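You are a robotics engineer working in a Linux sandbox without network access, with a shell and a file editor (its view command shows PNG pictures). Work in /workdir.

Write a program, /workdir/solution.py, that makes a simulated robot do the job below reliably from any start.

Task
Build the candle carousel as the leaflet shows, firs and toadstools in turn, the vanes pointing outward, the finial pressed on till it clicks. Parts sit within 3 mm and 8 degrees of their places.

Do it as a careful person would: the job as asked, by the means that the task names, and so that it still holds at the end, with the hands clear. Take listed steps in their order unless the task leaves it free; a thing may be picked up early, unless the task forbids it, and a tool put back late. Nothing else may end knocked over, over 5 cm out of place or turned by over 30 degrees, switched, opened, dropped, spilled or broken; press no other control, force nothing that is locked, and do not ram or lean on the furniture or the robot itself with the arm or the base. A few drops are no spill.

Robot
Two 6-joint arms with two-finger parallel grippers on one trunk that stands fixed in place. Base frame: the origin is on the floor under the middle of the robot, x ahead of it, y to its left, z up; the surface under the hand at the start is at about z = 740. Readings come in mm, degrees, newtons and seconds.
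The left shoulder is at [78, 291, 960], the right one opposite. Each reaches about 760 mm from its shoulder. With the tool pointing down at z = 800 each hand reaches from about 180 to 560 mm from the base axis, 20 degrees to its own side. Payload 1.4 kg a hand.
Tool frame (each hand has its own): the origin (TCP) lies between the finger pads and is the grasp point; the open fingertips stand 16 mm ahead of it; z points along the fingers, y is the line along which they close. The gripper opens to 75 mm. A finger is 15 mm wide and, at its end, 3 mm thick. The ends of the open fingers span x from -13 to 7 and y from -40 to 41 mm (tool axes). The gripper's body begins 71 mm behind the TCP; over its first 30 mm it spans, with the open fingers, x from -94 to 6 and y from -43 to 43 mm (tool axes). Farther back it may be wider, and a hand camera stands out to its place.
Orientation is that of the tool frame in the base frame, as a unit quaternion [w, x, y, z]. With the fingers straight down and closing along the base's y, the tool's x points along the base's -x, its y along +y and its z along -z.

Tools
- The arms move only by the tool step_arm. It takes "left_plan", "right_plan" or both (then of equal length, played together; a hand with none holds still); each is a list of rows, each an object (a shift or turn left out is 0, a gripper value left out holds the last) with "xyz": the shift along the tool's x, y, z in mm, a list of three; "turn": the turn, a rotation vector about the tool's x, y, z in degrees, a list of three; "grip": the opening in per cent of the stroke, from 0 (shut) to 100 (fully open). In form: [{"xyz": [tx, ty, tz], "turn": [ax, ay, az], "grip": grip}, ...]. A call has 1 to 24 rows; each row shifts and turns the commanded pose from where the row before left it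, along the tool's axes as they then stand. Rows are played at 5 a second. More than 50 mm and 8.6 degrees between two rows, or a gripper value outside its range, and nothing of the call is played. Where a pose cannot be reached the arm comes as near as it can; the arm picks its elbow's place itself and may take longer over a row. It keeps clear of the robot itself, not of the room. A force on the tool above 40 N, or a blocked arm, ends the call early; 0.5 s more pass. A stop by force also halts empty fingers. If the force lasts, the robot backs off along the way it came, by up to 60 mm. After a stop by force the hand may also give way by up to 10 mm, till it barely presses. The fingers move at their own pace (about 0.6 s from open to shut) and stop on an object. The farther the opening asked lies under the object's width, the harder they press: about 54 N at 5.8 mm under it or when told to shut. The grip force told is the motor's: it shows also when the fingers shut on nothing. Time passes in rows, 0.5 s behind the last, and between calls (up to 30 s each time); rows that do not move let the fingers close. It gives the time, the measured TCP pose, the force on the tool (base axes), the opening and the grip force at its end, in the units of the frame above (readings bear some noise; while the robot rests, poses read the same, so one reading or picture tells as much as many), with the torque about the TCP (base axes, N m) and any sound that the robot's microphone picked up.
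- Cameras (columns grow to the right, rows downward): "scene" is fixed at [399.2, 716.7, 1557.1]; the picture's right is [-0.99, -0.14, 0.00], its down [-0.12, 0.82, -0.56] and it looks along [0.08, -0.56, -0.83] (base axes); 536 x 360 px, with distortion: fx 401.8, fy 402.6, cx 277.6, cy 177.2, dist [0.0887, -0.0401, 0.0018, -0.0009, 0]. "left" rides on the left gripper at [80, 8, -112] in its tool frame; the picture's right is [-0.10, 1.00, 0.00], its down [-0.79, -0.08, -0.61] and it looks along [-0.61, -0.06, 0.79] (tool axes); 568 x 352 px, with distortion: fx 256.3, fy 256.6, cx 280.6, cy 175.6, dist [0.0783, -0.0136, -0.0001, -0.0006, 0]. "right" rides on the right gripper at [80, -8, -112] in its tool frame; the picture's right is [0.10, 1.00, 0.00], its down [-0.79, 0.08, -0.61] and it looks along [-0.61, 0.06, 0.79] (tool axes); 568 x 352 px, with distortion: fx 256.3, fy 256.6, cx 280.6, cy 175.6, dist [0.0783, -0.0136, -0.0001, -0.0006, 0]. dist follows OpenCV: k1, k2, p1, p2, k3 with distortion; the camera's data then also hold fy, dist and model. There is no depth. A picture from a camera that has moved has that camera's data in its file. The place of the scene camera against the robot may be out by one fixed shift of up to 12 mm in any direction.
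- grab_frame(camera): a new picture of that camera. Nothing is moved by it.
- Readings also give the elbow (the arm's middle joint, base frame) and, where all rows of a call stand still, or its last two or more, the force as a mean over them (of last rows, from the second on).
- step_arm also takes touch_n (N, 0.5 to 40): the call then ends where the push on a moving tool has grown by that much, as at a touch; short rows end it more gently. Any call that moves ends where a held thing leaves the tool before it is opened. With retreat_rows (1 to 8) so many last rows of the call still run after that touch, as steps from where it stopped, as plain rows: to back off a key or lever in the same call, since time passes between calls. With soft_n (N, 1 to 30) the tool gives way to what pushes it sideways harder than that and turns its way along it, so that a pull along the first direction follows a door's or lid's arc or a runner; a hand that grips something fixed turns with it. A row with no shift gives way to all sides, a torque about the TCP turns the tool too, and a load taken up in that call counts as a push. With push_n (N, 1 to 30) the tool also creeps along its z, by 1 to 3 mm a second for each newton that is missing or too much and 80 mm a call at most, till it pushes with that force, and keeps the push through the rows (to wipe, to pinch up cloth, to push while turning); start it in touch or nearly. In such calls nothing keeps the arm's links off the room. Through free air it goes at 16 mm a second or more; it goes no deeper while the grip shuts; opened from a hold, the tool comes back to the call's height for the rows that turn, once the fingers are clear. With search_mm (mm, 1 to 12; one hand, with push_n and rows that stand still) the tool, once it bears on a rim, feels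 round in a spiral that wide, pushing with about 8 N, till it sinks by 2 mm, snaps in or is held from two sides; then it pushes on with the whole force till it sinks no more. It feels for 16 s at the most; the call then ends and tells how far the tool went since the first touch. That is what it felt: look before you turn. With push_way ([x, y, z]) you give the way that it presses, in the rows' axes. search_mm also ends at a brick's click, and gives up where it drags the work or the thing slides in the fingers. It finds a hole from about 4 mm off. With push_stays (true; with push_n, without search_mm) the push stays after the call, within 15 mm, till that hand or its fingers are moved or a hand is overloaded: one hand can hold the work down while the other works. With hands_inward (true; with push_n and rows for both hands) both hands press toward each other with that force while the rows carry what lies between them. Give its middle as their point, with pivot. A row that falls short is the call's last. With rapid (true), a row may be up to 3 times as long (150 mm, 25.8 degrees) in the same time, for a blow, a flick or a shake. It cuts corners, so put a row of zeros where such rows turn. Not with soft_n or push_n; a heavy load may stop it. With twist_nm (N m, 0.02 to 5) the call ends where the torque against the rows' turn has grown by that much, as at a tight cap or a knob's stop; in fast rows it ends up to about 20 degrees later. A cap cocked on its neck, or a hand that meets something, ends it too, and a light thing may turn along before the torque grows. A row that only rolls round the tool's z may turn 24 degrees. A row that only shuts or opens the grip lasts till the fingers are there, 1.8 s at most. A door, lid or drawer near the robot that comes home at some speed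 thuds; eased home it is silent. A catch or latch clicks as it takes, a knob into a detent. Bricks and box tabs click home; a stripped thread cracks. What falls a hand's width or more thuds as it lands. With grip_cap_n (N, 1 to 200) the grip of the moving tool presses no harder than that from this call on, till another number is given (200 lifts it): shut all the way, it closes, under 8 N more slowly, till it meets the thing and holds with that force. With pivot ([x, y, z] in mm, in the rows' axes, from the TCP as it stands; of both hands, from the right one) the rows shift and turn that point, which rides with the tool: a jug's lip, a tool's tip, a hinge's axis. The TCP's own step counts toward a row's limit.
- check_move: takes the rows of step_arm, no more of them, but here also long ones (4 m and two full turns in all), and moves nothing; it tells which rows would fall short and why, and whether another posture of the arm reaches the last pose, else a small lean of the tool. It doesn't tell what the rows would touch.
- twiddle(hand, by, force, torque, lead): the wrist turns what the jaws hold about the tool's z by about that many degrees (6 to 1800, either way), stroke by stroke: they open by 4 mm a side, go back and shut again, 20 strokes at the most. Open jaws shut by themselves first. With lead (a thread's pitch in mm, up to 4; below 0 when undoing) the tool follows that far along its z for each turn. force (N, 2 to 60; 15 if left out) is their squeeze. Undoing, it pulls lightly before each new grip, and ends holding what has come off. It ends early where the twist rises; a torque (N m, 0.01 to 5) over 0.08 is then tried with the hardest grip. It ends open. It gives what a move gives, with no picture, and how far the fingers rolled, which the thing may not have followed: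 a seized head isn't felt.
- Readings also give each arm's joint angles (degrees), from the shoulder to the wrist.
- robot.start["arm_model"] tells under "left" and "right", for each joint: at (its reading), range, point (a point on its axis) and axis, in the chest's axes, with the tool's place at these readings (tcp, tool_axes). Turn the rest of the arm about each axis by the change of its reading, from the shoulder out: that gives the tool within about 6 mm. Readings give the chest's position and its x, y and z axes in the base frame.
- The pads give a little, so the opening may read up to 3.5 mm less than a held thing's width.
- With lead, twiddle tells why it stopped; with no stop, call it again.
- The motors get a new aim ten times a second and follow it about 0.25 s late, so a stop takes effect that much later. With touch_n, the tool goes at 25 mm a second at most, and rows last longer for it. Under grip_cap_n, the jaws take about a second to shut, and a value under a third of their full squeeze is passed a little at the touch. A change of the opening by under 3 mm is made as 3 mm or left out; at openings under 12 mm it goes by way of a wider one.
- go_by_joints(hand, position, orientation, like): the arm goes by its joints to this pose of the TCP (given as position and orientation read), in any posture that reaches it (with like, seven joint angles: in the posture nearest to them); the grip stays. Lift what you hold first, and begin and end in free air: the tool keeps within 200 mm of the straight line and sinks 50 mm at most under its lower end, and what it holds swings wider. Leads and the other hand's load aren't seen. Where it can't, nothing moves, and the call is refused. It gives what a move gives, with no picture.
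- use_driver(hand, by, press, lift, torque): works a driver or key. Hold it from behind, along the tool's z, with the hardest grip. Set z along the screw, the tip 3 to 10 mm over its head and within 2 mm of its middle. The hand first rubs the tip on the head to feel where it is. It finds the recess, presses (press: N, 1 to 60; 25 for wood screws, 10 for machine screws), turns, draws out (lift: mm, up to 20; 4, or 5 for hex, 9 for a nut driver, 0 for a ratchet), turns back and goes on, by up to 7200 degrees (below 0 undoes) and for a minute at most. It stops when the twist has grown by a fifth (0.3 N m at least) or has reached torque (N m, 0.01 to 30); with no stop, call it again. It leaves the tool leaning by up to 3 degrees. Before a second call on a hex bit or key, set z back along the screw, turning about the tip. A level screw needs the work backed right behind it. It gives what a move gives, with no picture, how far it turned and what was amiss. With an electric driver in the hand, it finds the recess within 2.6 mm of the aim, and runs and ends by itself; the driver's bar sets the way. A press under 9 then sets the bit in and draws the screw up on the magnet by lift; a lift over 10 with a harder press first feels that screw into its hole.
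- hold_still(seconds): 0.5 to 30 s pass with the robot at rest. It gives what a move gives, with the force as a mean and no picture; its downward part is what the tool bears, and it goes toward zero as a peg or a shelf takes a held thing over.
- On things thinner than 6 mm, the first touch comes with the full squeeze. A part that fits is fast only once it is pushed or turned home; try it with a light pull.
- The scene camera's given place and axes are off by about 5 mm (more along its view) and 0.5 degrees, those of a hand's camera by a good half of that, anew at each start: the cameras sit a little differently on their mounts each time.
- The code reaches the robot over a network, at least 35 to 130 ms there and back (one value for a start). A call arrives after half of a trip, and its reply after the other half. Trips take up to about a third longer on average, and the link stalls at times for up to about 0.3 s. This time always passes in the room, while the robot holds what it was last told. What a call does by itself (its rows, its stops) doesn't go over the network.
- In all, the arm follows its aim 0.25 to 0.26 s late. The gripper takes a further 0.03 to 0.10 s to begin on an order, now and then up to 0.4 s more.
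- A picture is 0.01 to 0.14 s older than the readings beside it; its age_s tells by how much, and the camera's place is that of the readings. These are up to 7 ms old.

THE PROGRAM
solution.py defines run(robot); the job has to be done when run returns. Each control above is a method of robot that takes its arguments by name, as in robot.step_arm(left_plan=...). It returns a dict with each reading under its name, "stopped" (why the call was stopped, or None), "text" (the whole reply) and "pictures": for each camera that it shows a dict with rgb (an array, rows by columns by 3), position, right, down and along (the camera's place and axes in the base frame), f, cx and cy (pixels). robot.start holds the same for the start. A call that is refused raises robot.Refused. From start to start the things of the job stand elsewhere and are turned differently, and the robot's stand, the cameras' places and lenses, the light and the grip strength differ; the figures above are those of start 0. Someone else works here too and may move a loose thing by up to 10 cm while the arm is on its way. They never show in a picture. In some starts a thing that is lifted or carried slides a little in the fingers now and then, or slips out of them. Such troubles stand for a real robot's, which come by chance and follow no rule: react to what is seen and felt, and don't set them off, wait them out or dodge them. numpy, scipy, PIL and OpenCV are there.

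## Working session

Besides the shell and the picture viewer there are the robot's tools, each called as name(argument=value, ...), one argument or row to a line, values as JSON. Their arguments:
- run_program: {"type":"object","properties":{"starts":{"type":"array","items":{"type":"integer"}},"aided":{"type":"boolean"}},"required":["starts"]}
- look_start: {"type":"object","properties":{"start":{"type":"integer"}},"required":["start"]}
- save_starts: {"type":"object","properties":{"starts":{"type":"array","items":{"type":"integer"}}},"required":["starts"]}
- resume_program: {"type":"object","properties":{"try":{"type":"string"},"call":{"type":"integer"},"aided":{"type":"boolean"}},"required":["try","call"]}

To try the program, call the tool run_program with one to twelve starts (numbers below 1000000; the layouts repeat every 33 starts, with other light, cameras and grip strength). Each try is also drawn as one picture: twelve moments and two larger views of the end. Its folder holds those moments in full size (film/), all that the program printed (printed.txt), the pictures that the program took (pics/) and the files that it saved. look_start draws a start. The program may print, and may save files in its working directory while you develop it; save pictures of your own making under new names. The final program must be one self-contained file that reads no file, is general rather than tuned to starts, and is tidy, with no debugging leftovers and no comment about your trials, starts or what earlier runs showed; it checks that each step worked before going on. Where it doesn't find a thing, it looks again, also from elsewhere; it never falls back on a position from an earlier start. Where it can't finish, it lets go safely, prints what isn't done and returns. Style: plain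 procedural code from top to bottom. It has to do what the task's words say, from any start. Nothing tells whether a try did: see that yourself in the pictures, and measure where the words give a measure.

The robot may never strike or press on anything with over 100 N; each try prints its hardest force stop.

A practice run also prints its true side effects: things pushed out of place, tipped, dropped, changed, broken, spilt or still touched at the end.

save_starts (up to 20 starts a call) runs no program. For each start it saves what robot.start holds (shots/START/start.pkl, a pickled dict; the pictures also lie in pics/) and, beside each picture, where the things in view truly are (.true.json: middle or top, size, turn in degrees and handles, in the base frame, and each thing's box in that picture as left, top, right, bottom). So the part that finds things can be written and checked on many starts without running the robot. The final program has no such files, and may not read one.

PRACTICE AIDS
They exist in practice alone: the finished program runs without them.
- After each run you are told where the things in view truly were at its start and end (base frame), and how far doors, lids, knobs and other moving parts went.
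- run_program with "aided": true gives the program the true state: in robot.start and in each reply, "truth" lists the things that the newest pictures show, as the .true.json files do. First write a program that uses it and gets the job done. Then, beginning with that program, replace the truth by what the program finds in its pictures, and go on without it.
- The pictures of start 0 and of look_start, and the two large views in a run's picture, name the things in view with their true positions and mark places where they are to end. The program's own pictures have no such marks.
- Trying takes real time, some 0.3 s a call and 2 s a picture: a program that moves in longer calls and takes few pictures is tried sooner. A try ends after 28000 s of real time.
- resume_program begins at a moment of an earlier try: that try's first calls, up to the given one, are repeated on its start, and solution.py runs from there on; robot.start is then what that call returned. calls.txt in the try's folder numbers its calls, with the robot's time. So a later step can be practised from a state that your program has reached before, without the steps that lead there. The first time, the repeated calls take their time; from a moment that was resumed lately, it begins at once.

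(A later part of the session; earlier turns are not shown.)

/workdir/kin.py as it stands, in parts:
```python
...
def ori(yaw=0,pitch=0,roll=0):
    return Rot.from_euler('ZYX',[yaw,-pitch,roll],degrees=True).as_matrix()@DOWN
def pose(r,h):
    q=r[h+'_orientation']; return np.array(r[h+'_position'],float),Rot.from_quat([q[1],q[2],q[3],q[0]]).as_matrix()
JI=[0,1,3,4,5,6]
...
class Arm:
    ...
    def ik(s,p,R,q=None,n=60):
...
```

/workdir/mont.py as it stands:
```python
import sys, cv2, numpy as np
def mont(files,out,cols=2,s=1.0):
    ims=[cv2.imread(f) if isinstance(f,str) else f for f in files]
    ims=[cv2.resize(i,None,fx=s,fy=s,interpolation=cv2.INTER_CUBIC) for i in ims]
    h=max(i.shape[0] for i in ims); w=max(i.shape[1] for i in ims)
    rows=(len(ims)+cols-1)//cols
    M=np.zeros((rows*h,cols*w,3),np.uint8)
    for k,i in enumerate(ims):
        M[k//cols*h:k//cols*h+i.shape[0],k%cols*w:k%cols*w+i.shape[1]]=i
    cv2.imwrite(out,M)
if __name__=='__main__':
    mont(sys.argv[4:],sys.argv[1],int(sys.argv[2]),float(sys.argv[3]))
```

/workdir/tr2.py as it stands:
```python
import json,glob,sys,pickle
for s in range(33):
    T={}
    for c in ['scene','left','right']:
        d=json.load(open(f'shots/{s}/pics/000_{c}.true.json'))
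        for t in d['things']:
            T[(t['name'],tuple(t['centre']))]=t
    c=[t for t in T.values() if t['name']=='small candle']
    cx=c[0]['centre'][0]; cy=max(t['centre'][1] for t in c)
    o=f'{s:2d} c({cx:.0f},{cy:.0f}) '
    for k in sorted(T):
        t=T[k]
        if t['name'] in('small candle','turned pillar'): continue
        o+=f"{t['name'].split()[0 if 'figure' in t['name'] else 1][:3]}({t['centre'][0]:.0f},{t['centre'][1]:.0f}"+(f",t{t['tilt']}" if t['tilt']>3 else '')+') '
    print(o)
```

```bash
cd /workdir; cat > ex.py <<'EOF'
import numpy as np, os, sys, pickle, time
from kin import *
def rows(p0,R0,p1,R1,step=40,ang=8):
    rv=Rot.from_matrix(R0.T@R1).as_rotvec(degrees=True)
    n=int(max(1,np.ceil(np.linalg.norm(p1-p0)/step),np.ceil(np.linalg.norm(rv)/ang)))
    out=[];R=R0
    for i in range(n):
        out.append({'xyz':list(R.T@(p1-p0)/n),'turn':list(rv/n)})
        R=R@Rot.from_rotvec(rv/n,degrees=True).as_matrix()
    return out
class Ex:
    def __init__(s,robot):
        s.robot=robot; s.r=robot.start; s.cmd={h:pose(s.r,h) for h in('left','right')}; s.log=[]
        st=s.r if 'arm_model' in s.r else pickle.load(open('/workdir/shots/0/start.pkl','rb'))
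        s.arm={h:Arm(st,h) for h in s.cmd}
    def go(s,h,p,R,pic=True,step=40,**kw):
        p=np.array(p,float)
        q,e=s.arm[h].ik(p,R,np.array(s.r[h+'_joint angles'])[JI])
        if e>0.5: print('unreachable',h,p,e); return
        rw=rows(*s.cmd[h],p,R,step)
        for i in range(0,len(rw),24):
            r=s.r=s.robot.step_arm(**{h+'_plan':rw[i:i+24]},**kw)
        s.cmd[h]=(p,R)
        pm,Rm=pose(r,h)
        odd=[l for l in r['text'].split('\n') if not l.startswith(('time_s','left_','right_','chest','left joints','right joints'))]
        print(h,p,'err',np.round(pm-p,1),np.round(Rot.from_matrix(Rm@R.T).as_rotvec(degrees=True),1),r[h+'_force'],r['stopped'],r['time_s'],odd)
        if pic: return s.pic(h)
    def grip(s,h,g,**kw):
        s.r=s.robot.step_arm(**{h+'_plan':[{'grip':g}]},**kw)
        print('grip',g,s.r[h+'_finger_gap'],s.r[h+'_grip_force'],s.r['stopped'])
    def pic(s,h):
        g=s.robot.grab_frame(camera=h)
        s.log.append((h,s.r,g)); return g
    def save(s): pickle.dump(s.log,open('log.pkl','wb'))
EOF
cat > solution.py <<'EOF'
import sys; sys.path.insert(0,'/workdir')
from ex import *
def run(robot):
    E=Ex(robot); go=E.go
    go('right',[300,-250,960],ori(),False)
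    go('left',[400,200,980],ori(0,10),False)
    for y in (260,160,60):
        go('left',[660,y,990],ori(0,65))
        go('left',[690,y,1040],ori(0,70))
    go('left',[660,160,940],ori(0,65))
    go('left',[500,200,1000],ori(0,20),False)
    go('left',[350,300,980],ori(0,0),False)
    E.save()
EOF
```

```text
(no output)
```

run_program(
  starts=[2],
)

```text
start 2: the program ran to its end; ended at 17 s after 18 calls; force stops 0; side effects: none; picture: runs/005_start2/film.png
truly, at the start (base frame, mm): spindle turntable middle [476.0, 369.0, 824.0], turned -7.0 degrees; fir figure middle [295.0, 536.0, 776.0], turned -72.0 degrees; toadstool figure middle [277.0, 463.0, 769.0], turned 26.0 degrees; fir figure middle [350.0, 458.0, 776.0], turned 134.0 degrees; toadstool figure middle [197.0, 517.0, 769.0], turned -25.0 degrees; turned pillar middle [424.0, 519.0, 810.0], turned -90.0 degrees; turned pillar middle [424.0, 463.0, 810.0], turned -90.0 degrees; top beam middle [264.0, 577.0, 749.0], turned -2.0 degrees; small candle middle [224.0, 241.0, 780.0], turned -90.0 degrees; small candle middle [224.0, 191.0, 780.0], turned -90.0 degrees; small candle middle [224.0, 141.0, 780.0], turned -90.0 degrees; small candle middle [224.0, 91.0, 780.0], turned -90.0 degrees; fan hub middle [227.0, 14.0, 773.0], turned -113.0 degrees; fan vane middle [324.0, -34.0, 764.0], turned -90.0 degrees; fan vane middle [390.0, -34.0, 764.0], turned -90.0 degrees; fan vane middle [456.0, -34.0, 764.0], turned -90.0 degrees
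truly, at the end (base frame, mm): spindle turntable middle [476.0, 369.0, 824.0], turned -7.0 degrees; fir figure middle [295.0, 536.0, 776.0], turned -72.0 degrees; toadstool figure middle [277.0, 463.0, 769.0], turned 26.0 degrees; fir figure middle [350.0, 458.0, 776.0], turned 134.0 degrees; toadstool figure middle [197.0, 517.0, 769.0], turned -25.0 degrees; turned pillar middle [424.0, 519.0, 810.0], turned -90.0 degrees; turned pillar middle [424.0, 463.0, 810.0], turned -90.0 degrees; top beam middle [264.0, 577.0, 749.0], turned -2.0 degrees; small candle middle [224.0, 241.0, 780.0], turned -90.0 degrees; small candle middle [224.0, 191.0, 780.0], turned -90.0 degrees; small candle middle [224.0, 141.0, 780.0], turned -90.0 degrees; small candle middle [224.0, 91.0, 780.0], turned -90.0 degrees; fan hub middle [227.0, 14.0, 773.0], turned -113.0 degrees; fan vane middle [324.0, -34.0, 764.0], turned -90.0 degrees; fan vane middle [390.0, -34.0, 764.0], turned -90.0 degrees; fan vane middle [456.0, -34.0, 764.0], turned -90.0 degrees
right [ 300. -250.  960.] err [ 1.1 -1.  -0.2] [-0.6  0.3 -0.2] [1.5, 1.1, 1.1] None 2.2 []
left [400. 200. 980.] err [-3.7  2.7  2.1] [-0.4 -0.3  0.1] [-2.1, 1.0, -1.3] None 4.0 []
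left [660. 260. 990.] err [-3.9 -1.9  0.5] [-0.2  0.2  0.3] [-5.7, 1.1, -1.0] None 6.0 []
left [ 690.  260. 1040.] err [-3.4 -1.3  6.5] [-0.2 -1.   0.1] [-4.6, 0.4, -0.8] None 7.1 []
left [660. 160. 990.] err [-1.   0.6 11.1] [-0.5 -1.4 -0.1] [1.2, -0.9, 1.5] None 8.3 []
left [ 690.  160. 1040.] err [-2.7 -3.1  5.1] [-0.7 -0.7 -0.2] [-6.0, 0.4, -1.7] None 9.4 []
left [660.  60. 990.] err [-3.6 -1.6  2.5] [-0.3 -0.3 -0.3] [-4.2, 2.3, -1.3] None 10.8 []
left [ 690.   60. 1040.] err [-2.  -3.  14.5] [-0.8 -1.2 -0.1] [-4.6, 1.8, -0.6] None 12.1 []
left [660. 160. 940.] err [ 3.1 -1.  -5.6] [0.3 0.8 0.4] [6.0, -2.9, 0.6] None 13.6 []
left [ 500.  200. 1000.] err [-1.8  2.1  2.4] [ 0.  -0.8 -0.1] [-3.4, -0.2, -1.2] None 15.4 []
left [350. 300. 980.] err [ 1.3 -2.4 -1.9] [0.1 0.2 0.2] [1.6, -0.8, 0.4] None 17.1 []
```

```bash
cd /workdir; cat > lg.py <<'EOF'
import pickle,glob,cv2,numpy as np,sys
from mont import mont
def last(): return sorted(glob.glob('runs/*_start*'),key=lambda s:int(s.split('/')[1].split('_')[0]))[-1]
def load(d=None):
    return pickle.load(open((d or last())+'/log.pkl','rb'))
def im(l): return cv2.cvtColor(l[2]['pictures'][l[0]]['rgb'],cv2.COLOR_RGB2BGR)
if __name__=='__main__':
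    L=load(); a=sys.argv
    idx=eval(a[3]) if len(a)>3 else range(len(L))
    ims=[]
    for i in idx:
        x=im(L[i]); x=x[::-1,::-1].copy() if L[i][0]!='scene' else x
        cv2.putText(x,str(i),(4,14),0,.5,(0,255,255)); ims.append(x)
    mont(ims,'v/a.png',int(a[1]),float(a[2]))
EOF
python3 lg.py 3 1
```

```text
(no output)
```

View /workdir/v/a.png

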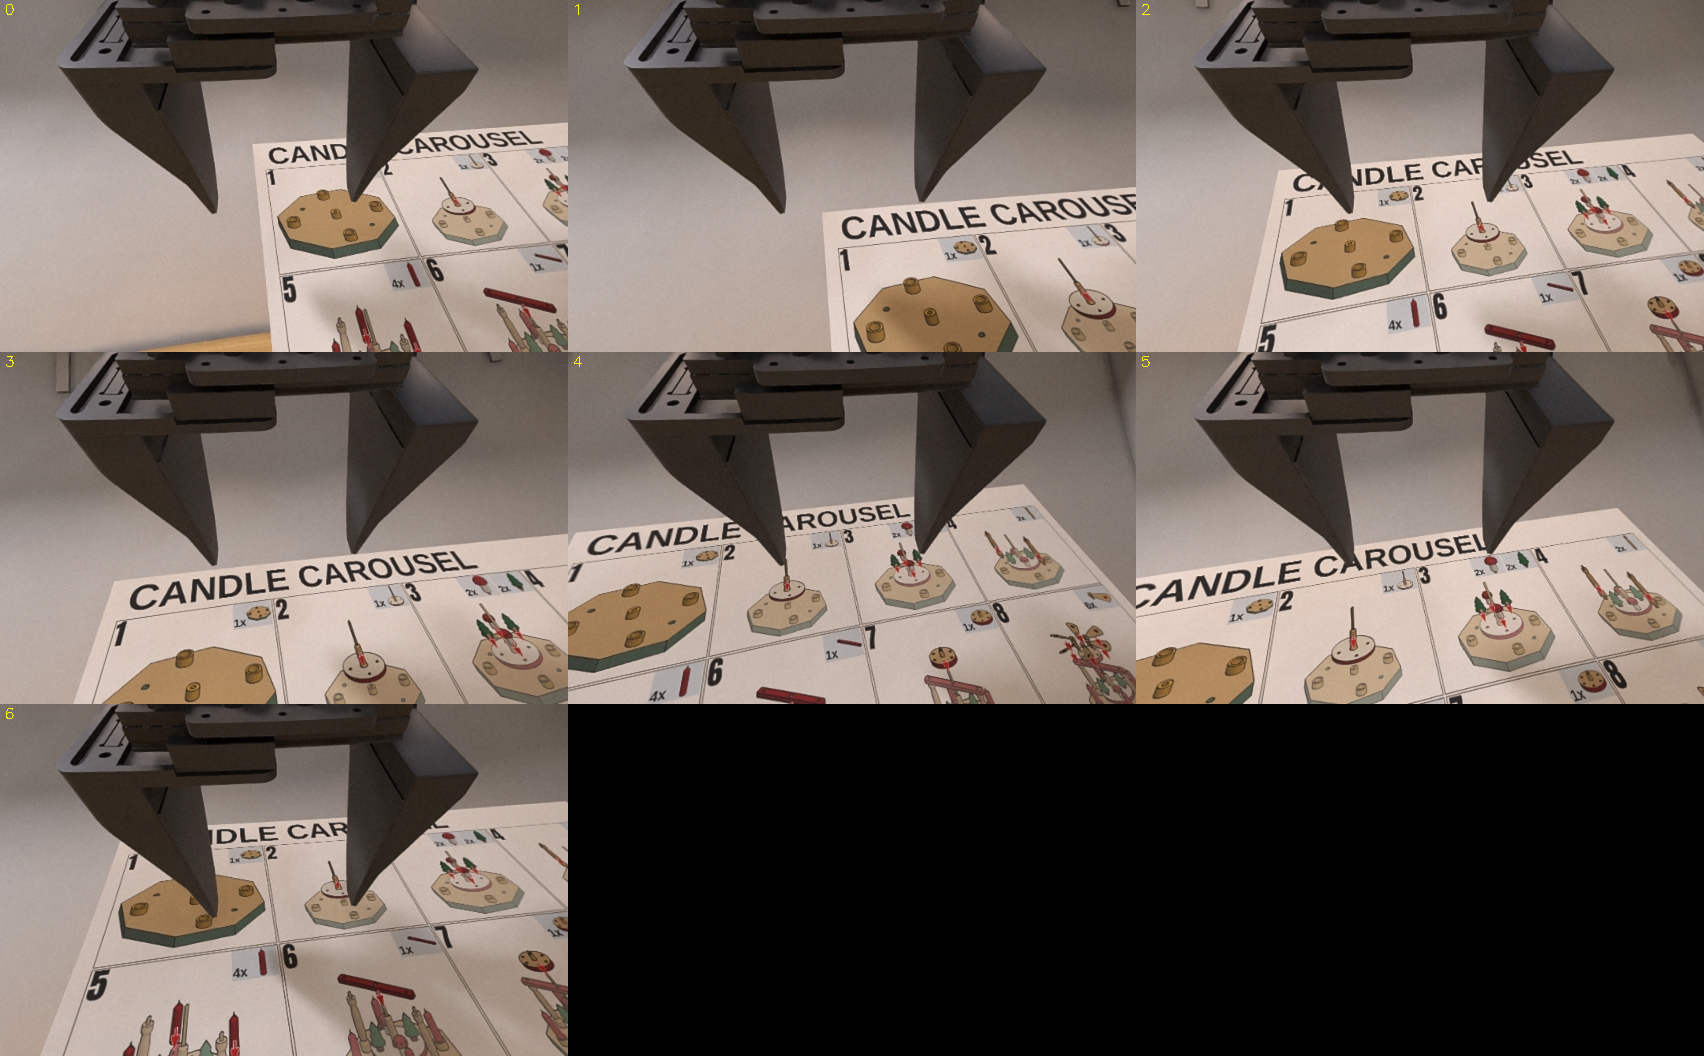

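```bash
cd /workdir; cat > solution.py <<'EOF'
import sys; sys.path.insert(0,'/workdir')
from ex import *
def run(robot):
    E=Ex(robot); go=E.go
    go('right',[300,-250,960],ori(),False)
    go('left',[400,200,980],ori(0,10),False)
    for y in (180,90,0):
        go('left',[640,y,940],ori(-10,45))
    for y in (0,90,180):
        go('left',[600,y,870],ori(-10,40))
    go('left',[500,200,1000],ori(0,20),False)
    go('left',[400,166,880],ori(0,15))
    go('left',[440,166,860],ori(0,0))
    go('left',[300,166,900],ori(0,0))
    go('left',[300,370,900],ori(0,0))
    go('left',[420,370,860],ori(0,30))
    go('left',[370,490,860],ori(0,30))
    go('left',[290,480,830],ori(0,20))
    go('left',[220,500,820],ori(0,20))
    go('left',[300,540,850],ori(0,0))
    go('left',[300,400,960],ori(0,0),False)
    go('right',[270,14,900],ori(30,0))
    go('right',[230,14,850],ori(30,20))
    go('right',[400,-34,830],ori(30,10))
    go('right',[390,-60,800],ori(30,30))
    go('right',[400,-150,830],ori(0,0))
    go('right',[260,-100,830],ori(0,0))
    E.save()
EOF
```

```text
(no output)
```

run_program(
  starts=[2],
)

```text
start 2: the program ran to its end; ended at 37 s after 44 calls; force stops 0; side effects: none; picture: runs/006_start2/film.png
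truly, at the start (base frame, mm): spindle turntable middle [476.0, 369.0, 824.0], turned -7.0 degrees; fir figure middle [295.0, 536.0, 776.0], turned -72.0 degrees; toadstool figure middle [277.0, 463.0, 769.0], turned 26.0 degrees; fir figure middle [350.0, 458.0, 776.0], turned 134.0 degrees; toadstool figure middle [197.0, 517.0, 769.0], turned -25.0 degrees; turned pillar middle [424.0, 519.0, 810.0], turned -90.0 degrees; turned pillar middle [424.0, 463.0, 810.0], turned -90.0 degrees; top beam middle [264.0, 577.0, 749.0], turned -2.0 degrees; small candle middle [224.0, 241.0, 780.0], turned -90.0 degrees; small candle middle [224.0, 191.0, 780.0], turned -90.0 degrees; small candle middle [224.0, 141.0, 780.0], turned -90.0 degrees; small candle middle [224.0, 91.0, 780.0], turned -90.0 degrees; fan hub middle [227.0, 14.0, 773.0], turned -113.0 degrees; fan vane middle [324.0, -34.0, 764.0], turned -90.0 degrees; fan vane middle [390.0, -34.0, 764.0], turned -90.0 degrees; fan vane middle [456.0, -34.0, 764.0], turned -90.0 degrees
truly, at the end (base frame, mm): spindle turntable middle [476.0, 369.0, 824.0], turned -7.0 degrees; fir figure middle [295.0, 536.0, 776.0], turned -72.0 degrees; toadstool figure middle [277.0, 463.0, 769.0], turned 26.0 degrees; fir figure middle [350.0, 458.0, 776.0], turned 134.0 degrees; toadstool figure middle [197.0, 517.0, 769.0], turned -25.0 degrees; turned pillar middle [424.0, 519.0, 810.0], turned -90.0 degrees; turned pillar middle [424.0, 463.0, 810.0], turned -91.0 degrees; top beam middle [264.0, 577.0, 749.0], turned -2.0 degrees; small candle middle [224.0, 241.0, 780.0], turned -90.0 degrees; small candle middle [224.0, 191.0, 780.0], turned -90.0 degrees; small candle middle [224.0, 141.0, 780.0], turned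 -90.0 degrees; small candle middle [224.0, 91.0, 780.0], turned -90.0 degrees; fan hub middle [227.0, 14.0, 773.0], turned -113.0 degrees; fan vane middle [324.0, -34.0, 764.0], turned -90.0 degrees; fan vane middle [390.0, -34.0, 764.0], turned -90.0 degrees; fan vane middle [456.0, -34.0, 764.0], turned -90.0 degrees
right [ 300. -250.  960.] err [ 1.1 -1.  -0.2] [-0.6  0.3 -0.2] [1.5, 1.1, 1.1] None 2.2 []
left [400. 200. 980.] err [-3.7  2.7  2.1] [-0.4 -0.3  0.1] [-2.1, 1.0, -1.3] None 4.0 []
left [640. 180. 940.] err [-1.5 -1.4  4.4] [ 0.1 -0.3  0.4] [-6.2, 1.8, -1.3] None 6.0 []
left [640.  90. 940.] err [0.2 1.6 1.4] [-0.1 -0.2 -0.2] [-6.0, 2.9, -1.3] None 7.3 []
unreachable left [640.   0. 940.] 18.01302302012959
left [600.   0. 870.] err [1.6 0.8 2.6] [-0.5 -0.5 -0.4] [-5.3, 2.9, -0.5] None 8.8 []
left [600.  90. 870.] err [ 2.5 -3.2  3.2] [-0.2 -0.5  0.1] [2.6, -2.4, 0.9] None 10.1 []
left [600. 180. 870.] err [-2.9 -3.3 -6.2] [0.2 0.7 0.2] [5.4, -1.7, -0.5] None 11.3 []
left [ 500.  200. 1000.] err [-1.7 -1.9 -1.2] [-0.1 -0.  -0.4] [-5.1, 1.2, -2.2] None 13.0 []
left [400. 166. 880.] err [ 1.7  0.4 -4.5] [ 0.2  0.6 -0.1] [2.5, -0.7, -1.0] None 14.4 []
left [440. 166. 860.] err [-3.1  2.7 -2.8] [0.3 0.1 0. ] [-2.5, -0.4, -0.3] None 15.6 []
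left [300. 166. 900.] err [-1.   0.2 -2.1] [ 0.5  0.5 -0.1] [1.5, -0.5, 0.0] None 17.1 []
left [300. 370. 900.] err [-1.1  0.9 -1.8] [ 0.6 -0.2 -0.1] [0.5, -0.5, 0.4] None 19.0 []
left [420. 370. 860.] err [-0.6  0.6  5.5] [ 0.4 -0.3  0.1] [0.1, 0.1, 0.9] None 20.5 []
left [370. 490. 860.] err [ 1.3 -3.9  1.4] [0.2 0.2 0.3] [-1.5, -1.2, -0.1] None 22.0 []
left [290. 480. 830.] err [ 2.8 -0.7  2.3] [-0.2 -0.3 -0. ] [1.8, 1.7, -0.4] None 23.3 []
left [220. 500. 820.] err [-1.3 -1.2  2. ] [-0.3  0.7 -0.1] [0.3, 0.4, -0.9] None 24.4 []
left [300. 540. 850.] err [-1.6  0.8  2.8] [ 0.5 -0.5  0.5] [-2.9, -1.9, 0.0] None 25.7 []
left [300. 400. 960.] err [-1.6 -1.1 -5. ] [-0.6  0.7  0.1] [0.4, 0.0, -1.3] None 27.4 []
right [270.  14. 900.] err [ 2.6 -0.5  4. ] [ 0.5 -0.1 -0.1] [-2.2, -3.2, -0.4] None 29.5 []
right [230.  14. 850.] err [-0.7 -0.4 -1.6] [-0.7  0.6  0.4] [1.3, 2.8, 0.8] None 30.8 []
right [400. -34. 830.] err [0.7 0.7 2.6] [ 0.4 -0.6 -0.3] [-3.2, -2.3, -0.4] None 32.5 []
right [390. -60. 800.] err [-1.2  3.2 -3.5] [ 0.   0.9 -0.1] [2.7, 2.5, -1.1] None 33.8 []
right [ 400. -150.  830.] err [-1.7  0.3  1.5] [ 0.  -0.6  0.6] [-0.1, 0.2, 0.2] None 35.8 []
right [ 260. -100.  830.] err [ 0.8 -0.3 -3.6] [-0.3  0.3  0.2] [1.9, 1.3, 0.2] None 37.3 []
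```

```bash
cd /workdir; python3 lg.py 3 1 "range(6)"; cp v/a.png v/b.png; python3 lg.py 3 1 "range(6,len(L))"
```

```text
(no output)
```

View /workdir/v/b.png

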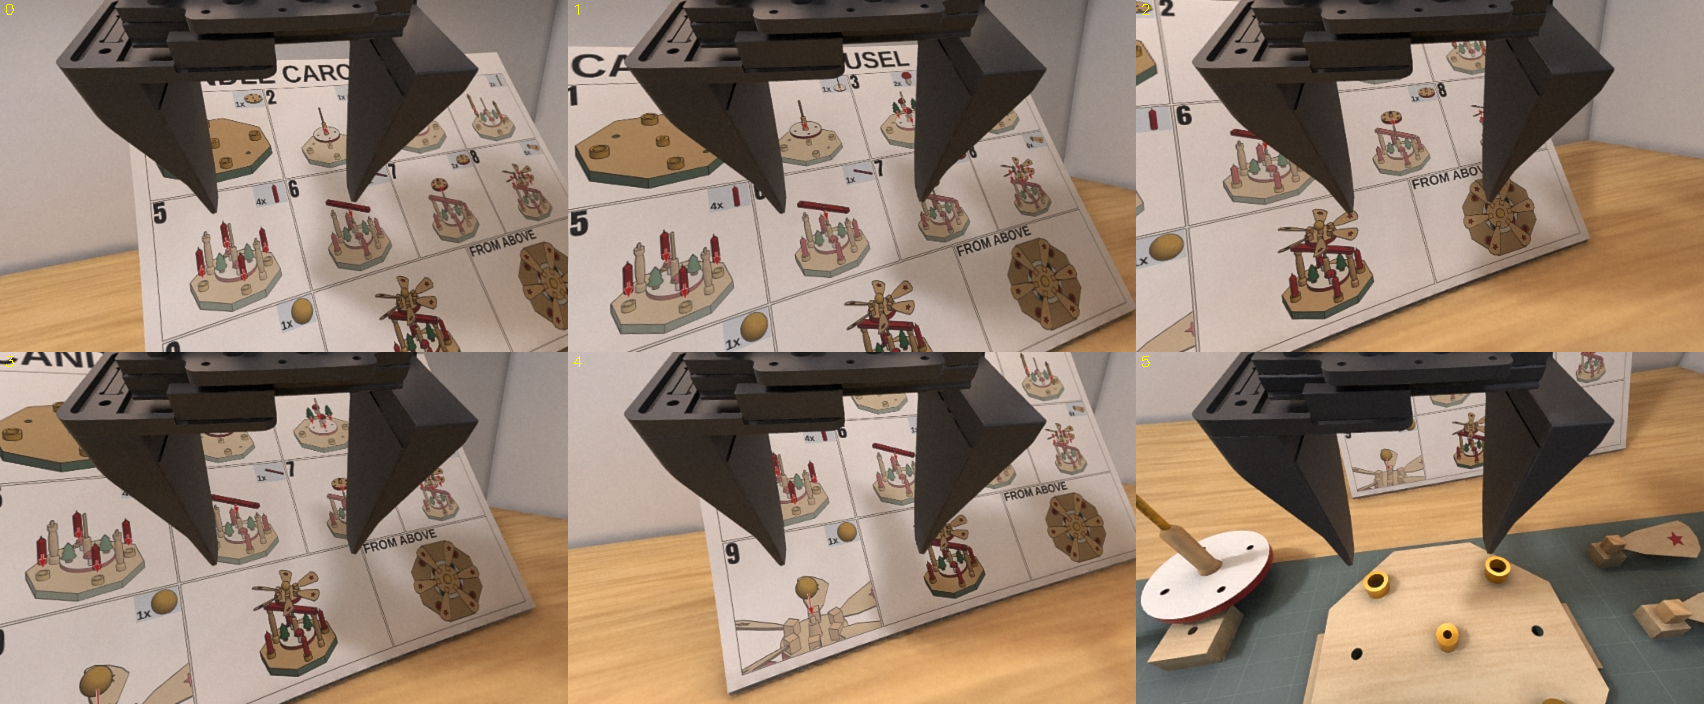

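View /workdir/v/a.png

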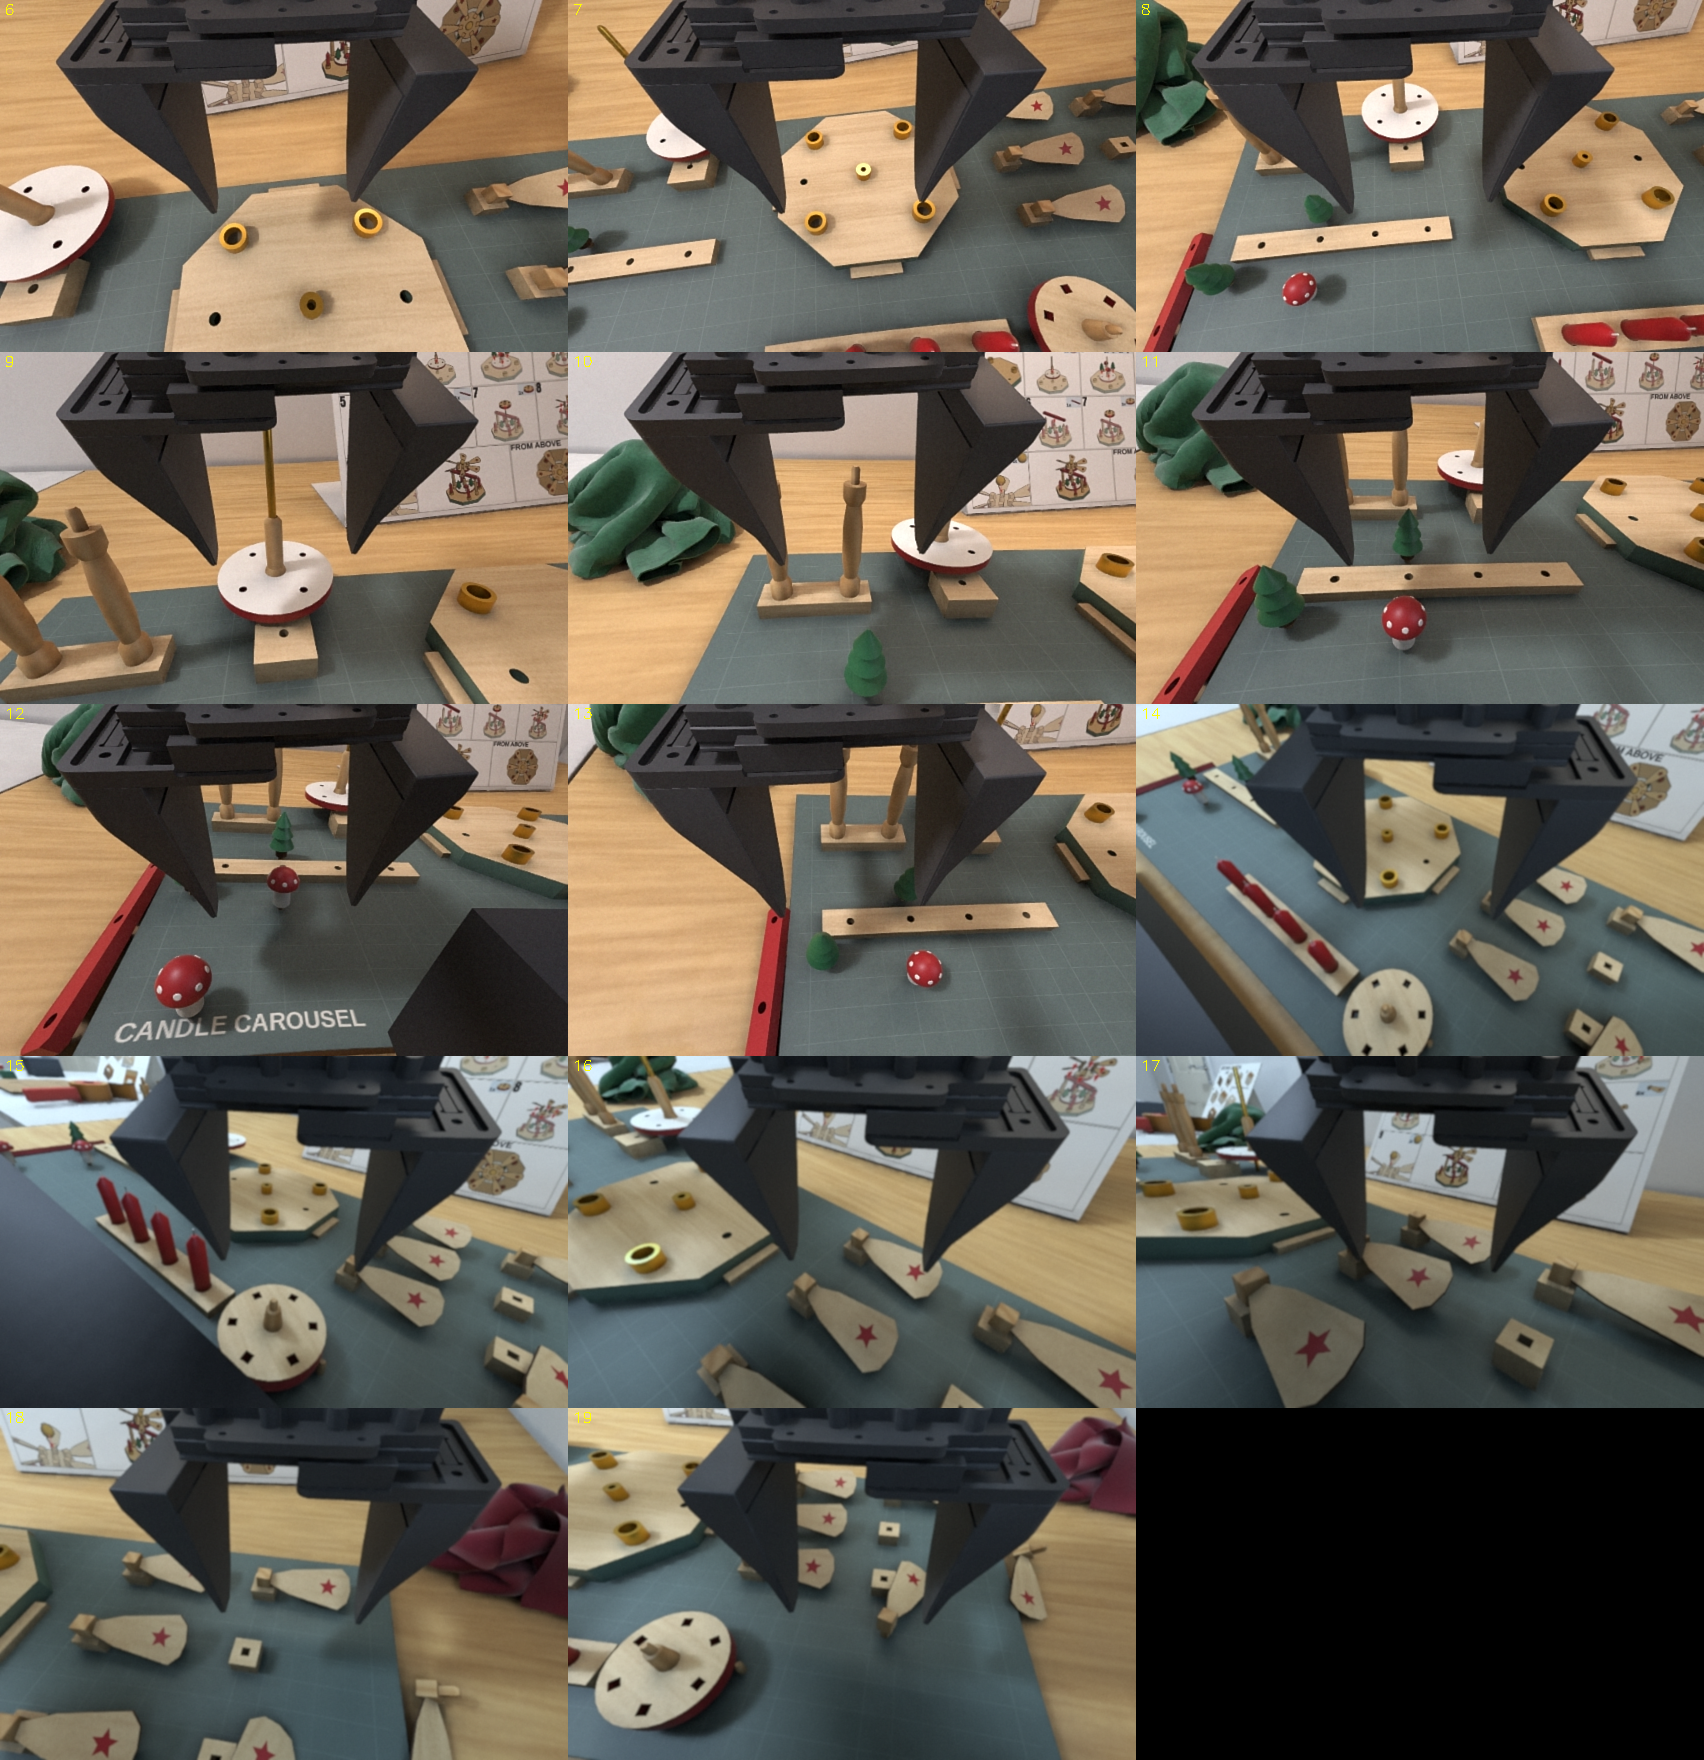

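```bash
cd /workdir; cat > crop.py <<'EOF'
from lg import *
def crops(spec,out='v/a.png',cols=4,size=420,d=None,L=None):
    L=L or load(d); ims=[]
    for i,x,y,r in spec:
        a=im(L[i]); a=a[::-1,::-1] if L[i][0]!='scene' else a
        a=cv2.copyMakeBorder(a,200,200,200,200,cv2.BORDER_CONSTANT)
        c=cv2.resize(a[200+y-r:200+y+r,200+x-r:200+x+r],(size,size),interpolation=cv2.INTER_CUBIC)
        ims.append(c)
    mont(ims,out,cols,1)
EOF
python3 -c "
from crop import *
crops([(3,297,272,65),(4,238,270,70),(2,365,213,50),(1,110,275,70),(9,90,235,95),(10,285,185,75),(11,272,230,75),(15,272,270,65),(16,275,265,65),(19,100,262,80),(18,440,305,50),(19,455,180,50)])"
```

```text
(no output)
```

View /workdir/v/a.png

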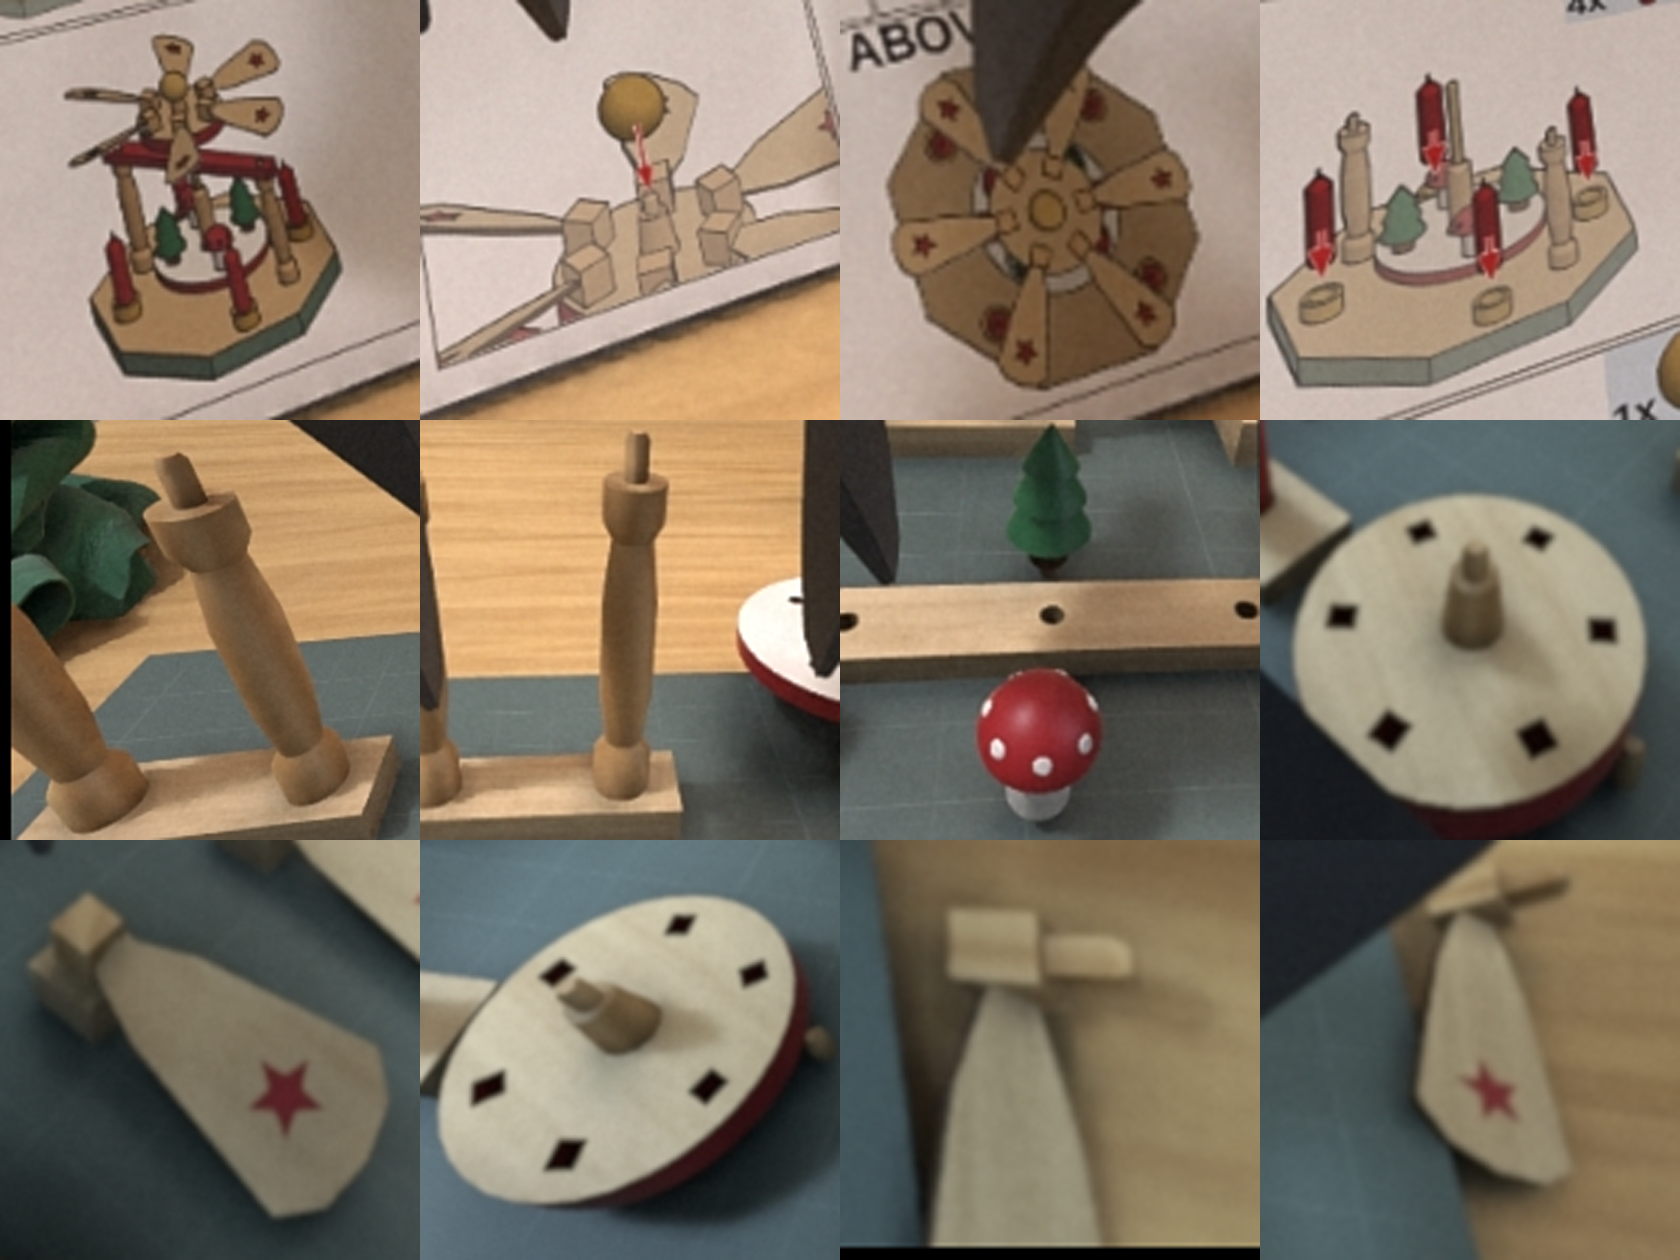

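```bash
cd /workdir
python3 - <<'EOF'
import pickle,numpy as np,cv2
np.set_printoptions(precision=1,suppress=True)
st=pickle.load(open('shots/0/start.pkl','rb')); p=st['pictures']['scene']
K=np.array([[p['f'],0,p['cx']],[0,p['fy'],p['cy']],[0,0,1]]);R=np.array([p['right'],p['down'],p['along']]).T
def bp(u,v,z):
    x=cv2.undistortPoints(np.array([[[(u+.5)/3-.5,(v+.5)/3-.5]]]),K,p['dist'])[0,0]
    d=R@[x[0],x[1],1]; return p['position']+d*(z-p['position'][2])/d[2]
c=bp(888,410,775);print(c)
for n,z,pts in [('oct',765,[(860,333),(940,337),(1003,395),(1003,462),(922,515),(835,510),(770,452),(783,375)]),('cups',775,[(835,358),(957,372),(817,455),(947,468)]),('ph',765,[(897,359),(879,482)]),
 ('figrack',759,[(942,618),(937,681),(931,749),(924,822),(930,591),(962,593),(940,858),(904,854)]),('ttblock',765,[(810,614),(786,589),(840,593),(835,643),(780,638)]),('mat',749,[(653,871),(1143,938),(822,125),(1138,155)]),('candle',812,[(1090,480),(1093,427)]),('crack',759,[(1061,543),(1097,546)]),('prack',759,[(756,833),(795,838),(812,716)]),('vblk',759,[(834,276),(850,191)]),('cleat',757,[(845,520),(905,524),(777,394),(768,436),(1010,418),(1008,462)]),('fir',790,[(1065,820),(847,875)]),('beam',758,[(913,898),(1017,907),(1122,916)]),('tt',775,[(672,577),(732,567),(742,620),(678,630)])]:
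    print(n,[tuple(np.round(bp(u,v,z)-c)[:2].astype(int).tolist()) for u,v in pts])
EOF
```

```text
[445.6  60.4 775. ]
oct [(36, -93), (-36, -98), (-95, -39), (-100, 34), (-39, 96), (31, 101), (93, 50), (96, -35)]
cups [(52, -52), (-54, -50), (52, 56), (-55, 54)]
ph [(-1, -67), (-1, 68)]
figrack [(-63, 185), (-64, 239), (-65, 293), (-65, 347), (-52, 163), (-77, 161), (-78, 370), (-54, 371)]
ttblock [(36, 199), (58, 180), (16, 178), (14, 221), (55, 223)]
mat [(113, 402), (-214, 400), (114, -393), (-211, -389)]
candle [(-164, 79), (-165, 26)]
crack [(-151, 104), (-179, 102)]
prack [(47, 371), (20, 371), (23, 280)]
vblk [(69, -167), (70, -285)]
cleat [(22, 104), (-26, 101), (99, -20), (99, 28), (-103, -21), (-104, 27)]
fir [(-156, 344), (-19, 401)]
beam [(-63, 399), (-131, 395), (-199, 391)]
tt [(144, 188), (101, 172), (85, 217), (130, 232)]
```

```bash
cd /workdir; python3 - <<'EOF'
import pickle,numpy as np,cv2
from kin import *
from mont import mont
np.set_printoptions(precision=2,suppress=True,linewidth=150)
ims=[]
for s in range(33):
    st=pickle.load(open(f'shots/{s}/start.pkl','rb'))
    for h in('left','right'):
        p=st['pictures'][h]; pp,R=pose(st,h)
        if s%5==0: print(s,h,R.T@(p['position']-pp),R.T@p['along'],p['f'],p['cx'],p['cy'],p['dist'][:2],p['rgb'].shape,st['pictures']['scene']['rgb'].shape, st['arm_model'][h]['point'][0])
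        if s>=18 and s<33: ims.append(cv2.cvtColor(p['rgb'],cv2.COLOR_RGB2BGR)[::-1,::-1])
mont(ims,'v/a.png',5,0.6)
EOF
```

```text
0 left [  79.43    7.6  -112.08] [-0.61 -0.06  0.79] 256.3 280.6 175.6 [ 0.08 -0.01] (352, 568, 3) (360, 536, 3) [60.0, 300.0, -40.9]
0 right [  79.8    -8.29 -111.27] [-0.61  0.06  0.79] 256.3 280.6 175.6 [ 0.08 -0.01] (352, 568, 3) (360, 536, 3) [60.0, -300.0, -40.9]
5 left [  80.68    8.33 -111.65] [-0.61 -0.06  0.79] 256.3 280.6 175.6 [ 0.08 -0.01] (352, 568, 3) (360, 536, 3) [60.0, 300.0, -40.9]
5 right [  79.96   -7.51 -111.18] [-0.61  0.06  0.79] 256.3 280.6 175.6 [ 0.08 -0.01] (352, 568, 3) (360, 536, 3) [60.0, -300.0, -40.9]
10 left [  80.72    8.32 -111.87] [-0.61 -0.06  0.79] 256.3 280.6 175.6 [ 0.08 -0.01] (352, 568, 3) (360, 536, 3) [60.0, 300.0, -40.9]
10 right [  80.41   -7.67 -110.96] [-0.61  0.06  0.79] 256.3 280.6 175.6 [ 0.08 -0.01] (352, 568, 3) (360, 536, 3) [60.0, -300.0, -40.9]
15 left [  80.99    7.83 -112.01] [-0.61 -0.06  0.79] 256.3 280.6 175.6 [ 0.08 -0.01] (352, 568, 3) (360, 536, 3) [60.0, 300.0, -40.9]
15 right [  80.71   -7.57 -110.97] [-0.61  0.06  0.79] 256.3 280.6 175.6 [ 0.08 -0.01] (352, 568, 3) (360, 536, 3) [60.0, -300.0, -40.9]
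20 left [  79.4     8.5  -111.97] [-0.61 -0.06  0.79] 256.3 280.6 175.6 [ 0.08 -0.01] (352, 568, 3) (360, 536, 3) [60.0, 300.0, -40.9]
20 right [  79.8    -7.94 -110.76] [-0.61  0.06  0.79] 256.3 280.6 175.6 [ 0.08 -0.01] (352, 568, 3) (360, 536, 3) [60.0, -300.0, -40.9]
25 left [  78.89    7.99 -112.06] [-0.61 -0.06  0.79] 256.3 280.6 175.6 [ 0.08 -0.01] (352, 568, 3) (360, 536, 3) [60.0, 300.0, -40.9]
25 right [  79.72   -8.15 -111.17] [-0.61  0.06  0.79] 256.3 280.6 175.6 [ 0.08 -0.01] (352, 568, 3) (360, 536, 3) [60.0, -300.0, -40.9]
30 left [  80.92    8.33 -111.71] [-0.61 -0.06  0.79] 256.3 280.6 175.6 [ 0.08 -0.01] (352, 568, 3) (360, 536, 3) [60.0, 300.0, -40.9]
30 right [  80.24   -7.61 -111.36] [-0.61  0.06  0.79] 256.3 280.6 175.6 [ 0.08 -0.01] (352, 568, 3) (360, 536, 3) [60.0, -300.0, -40.9]
```

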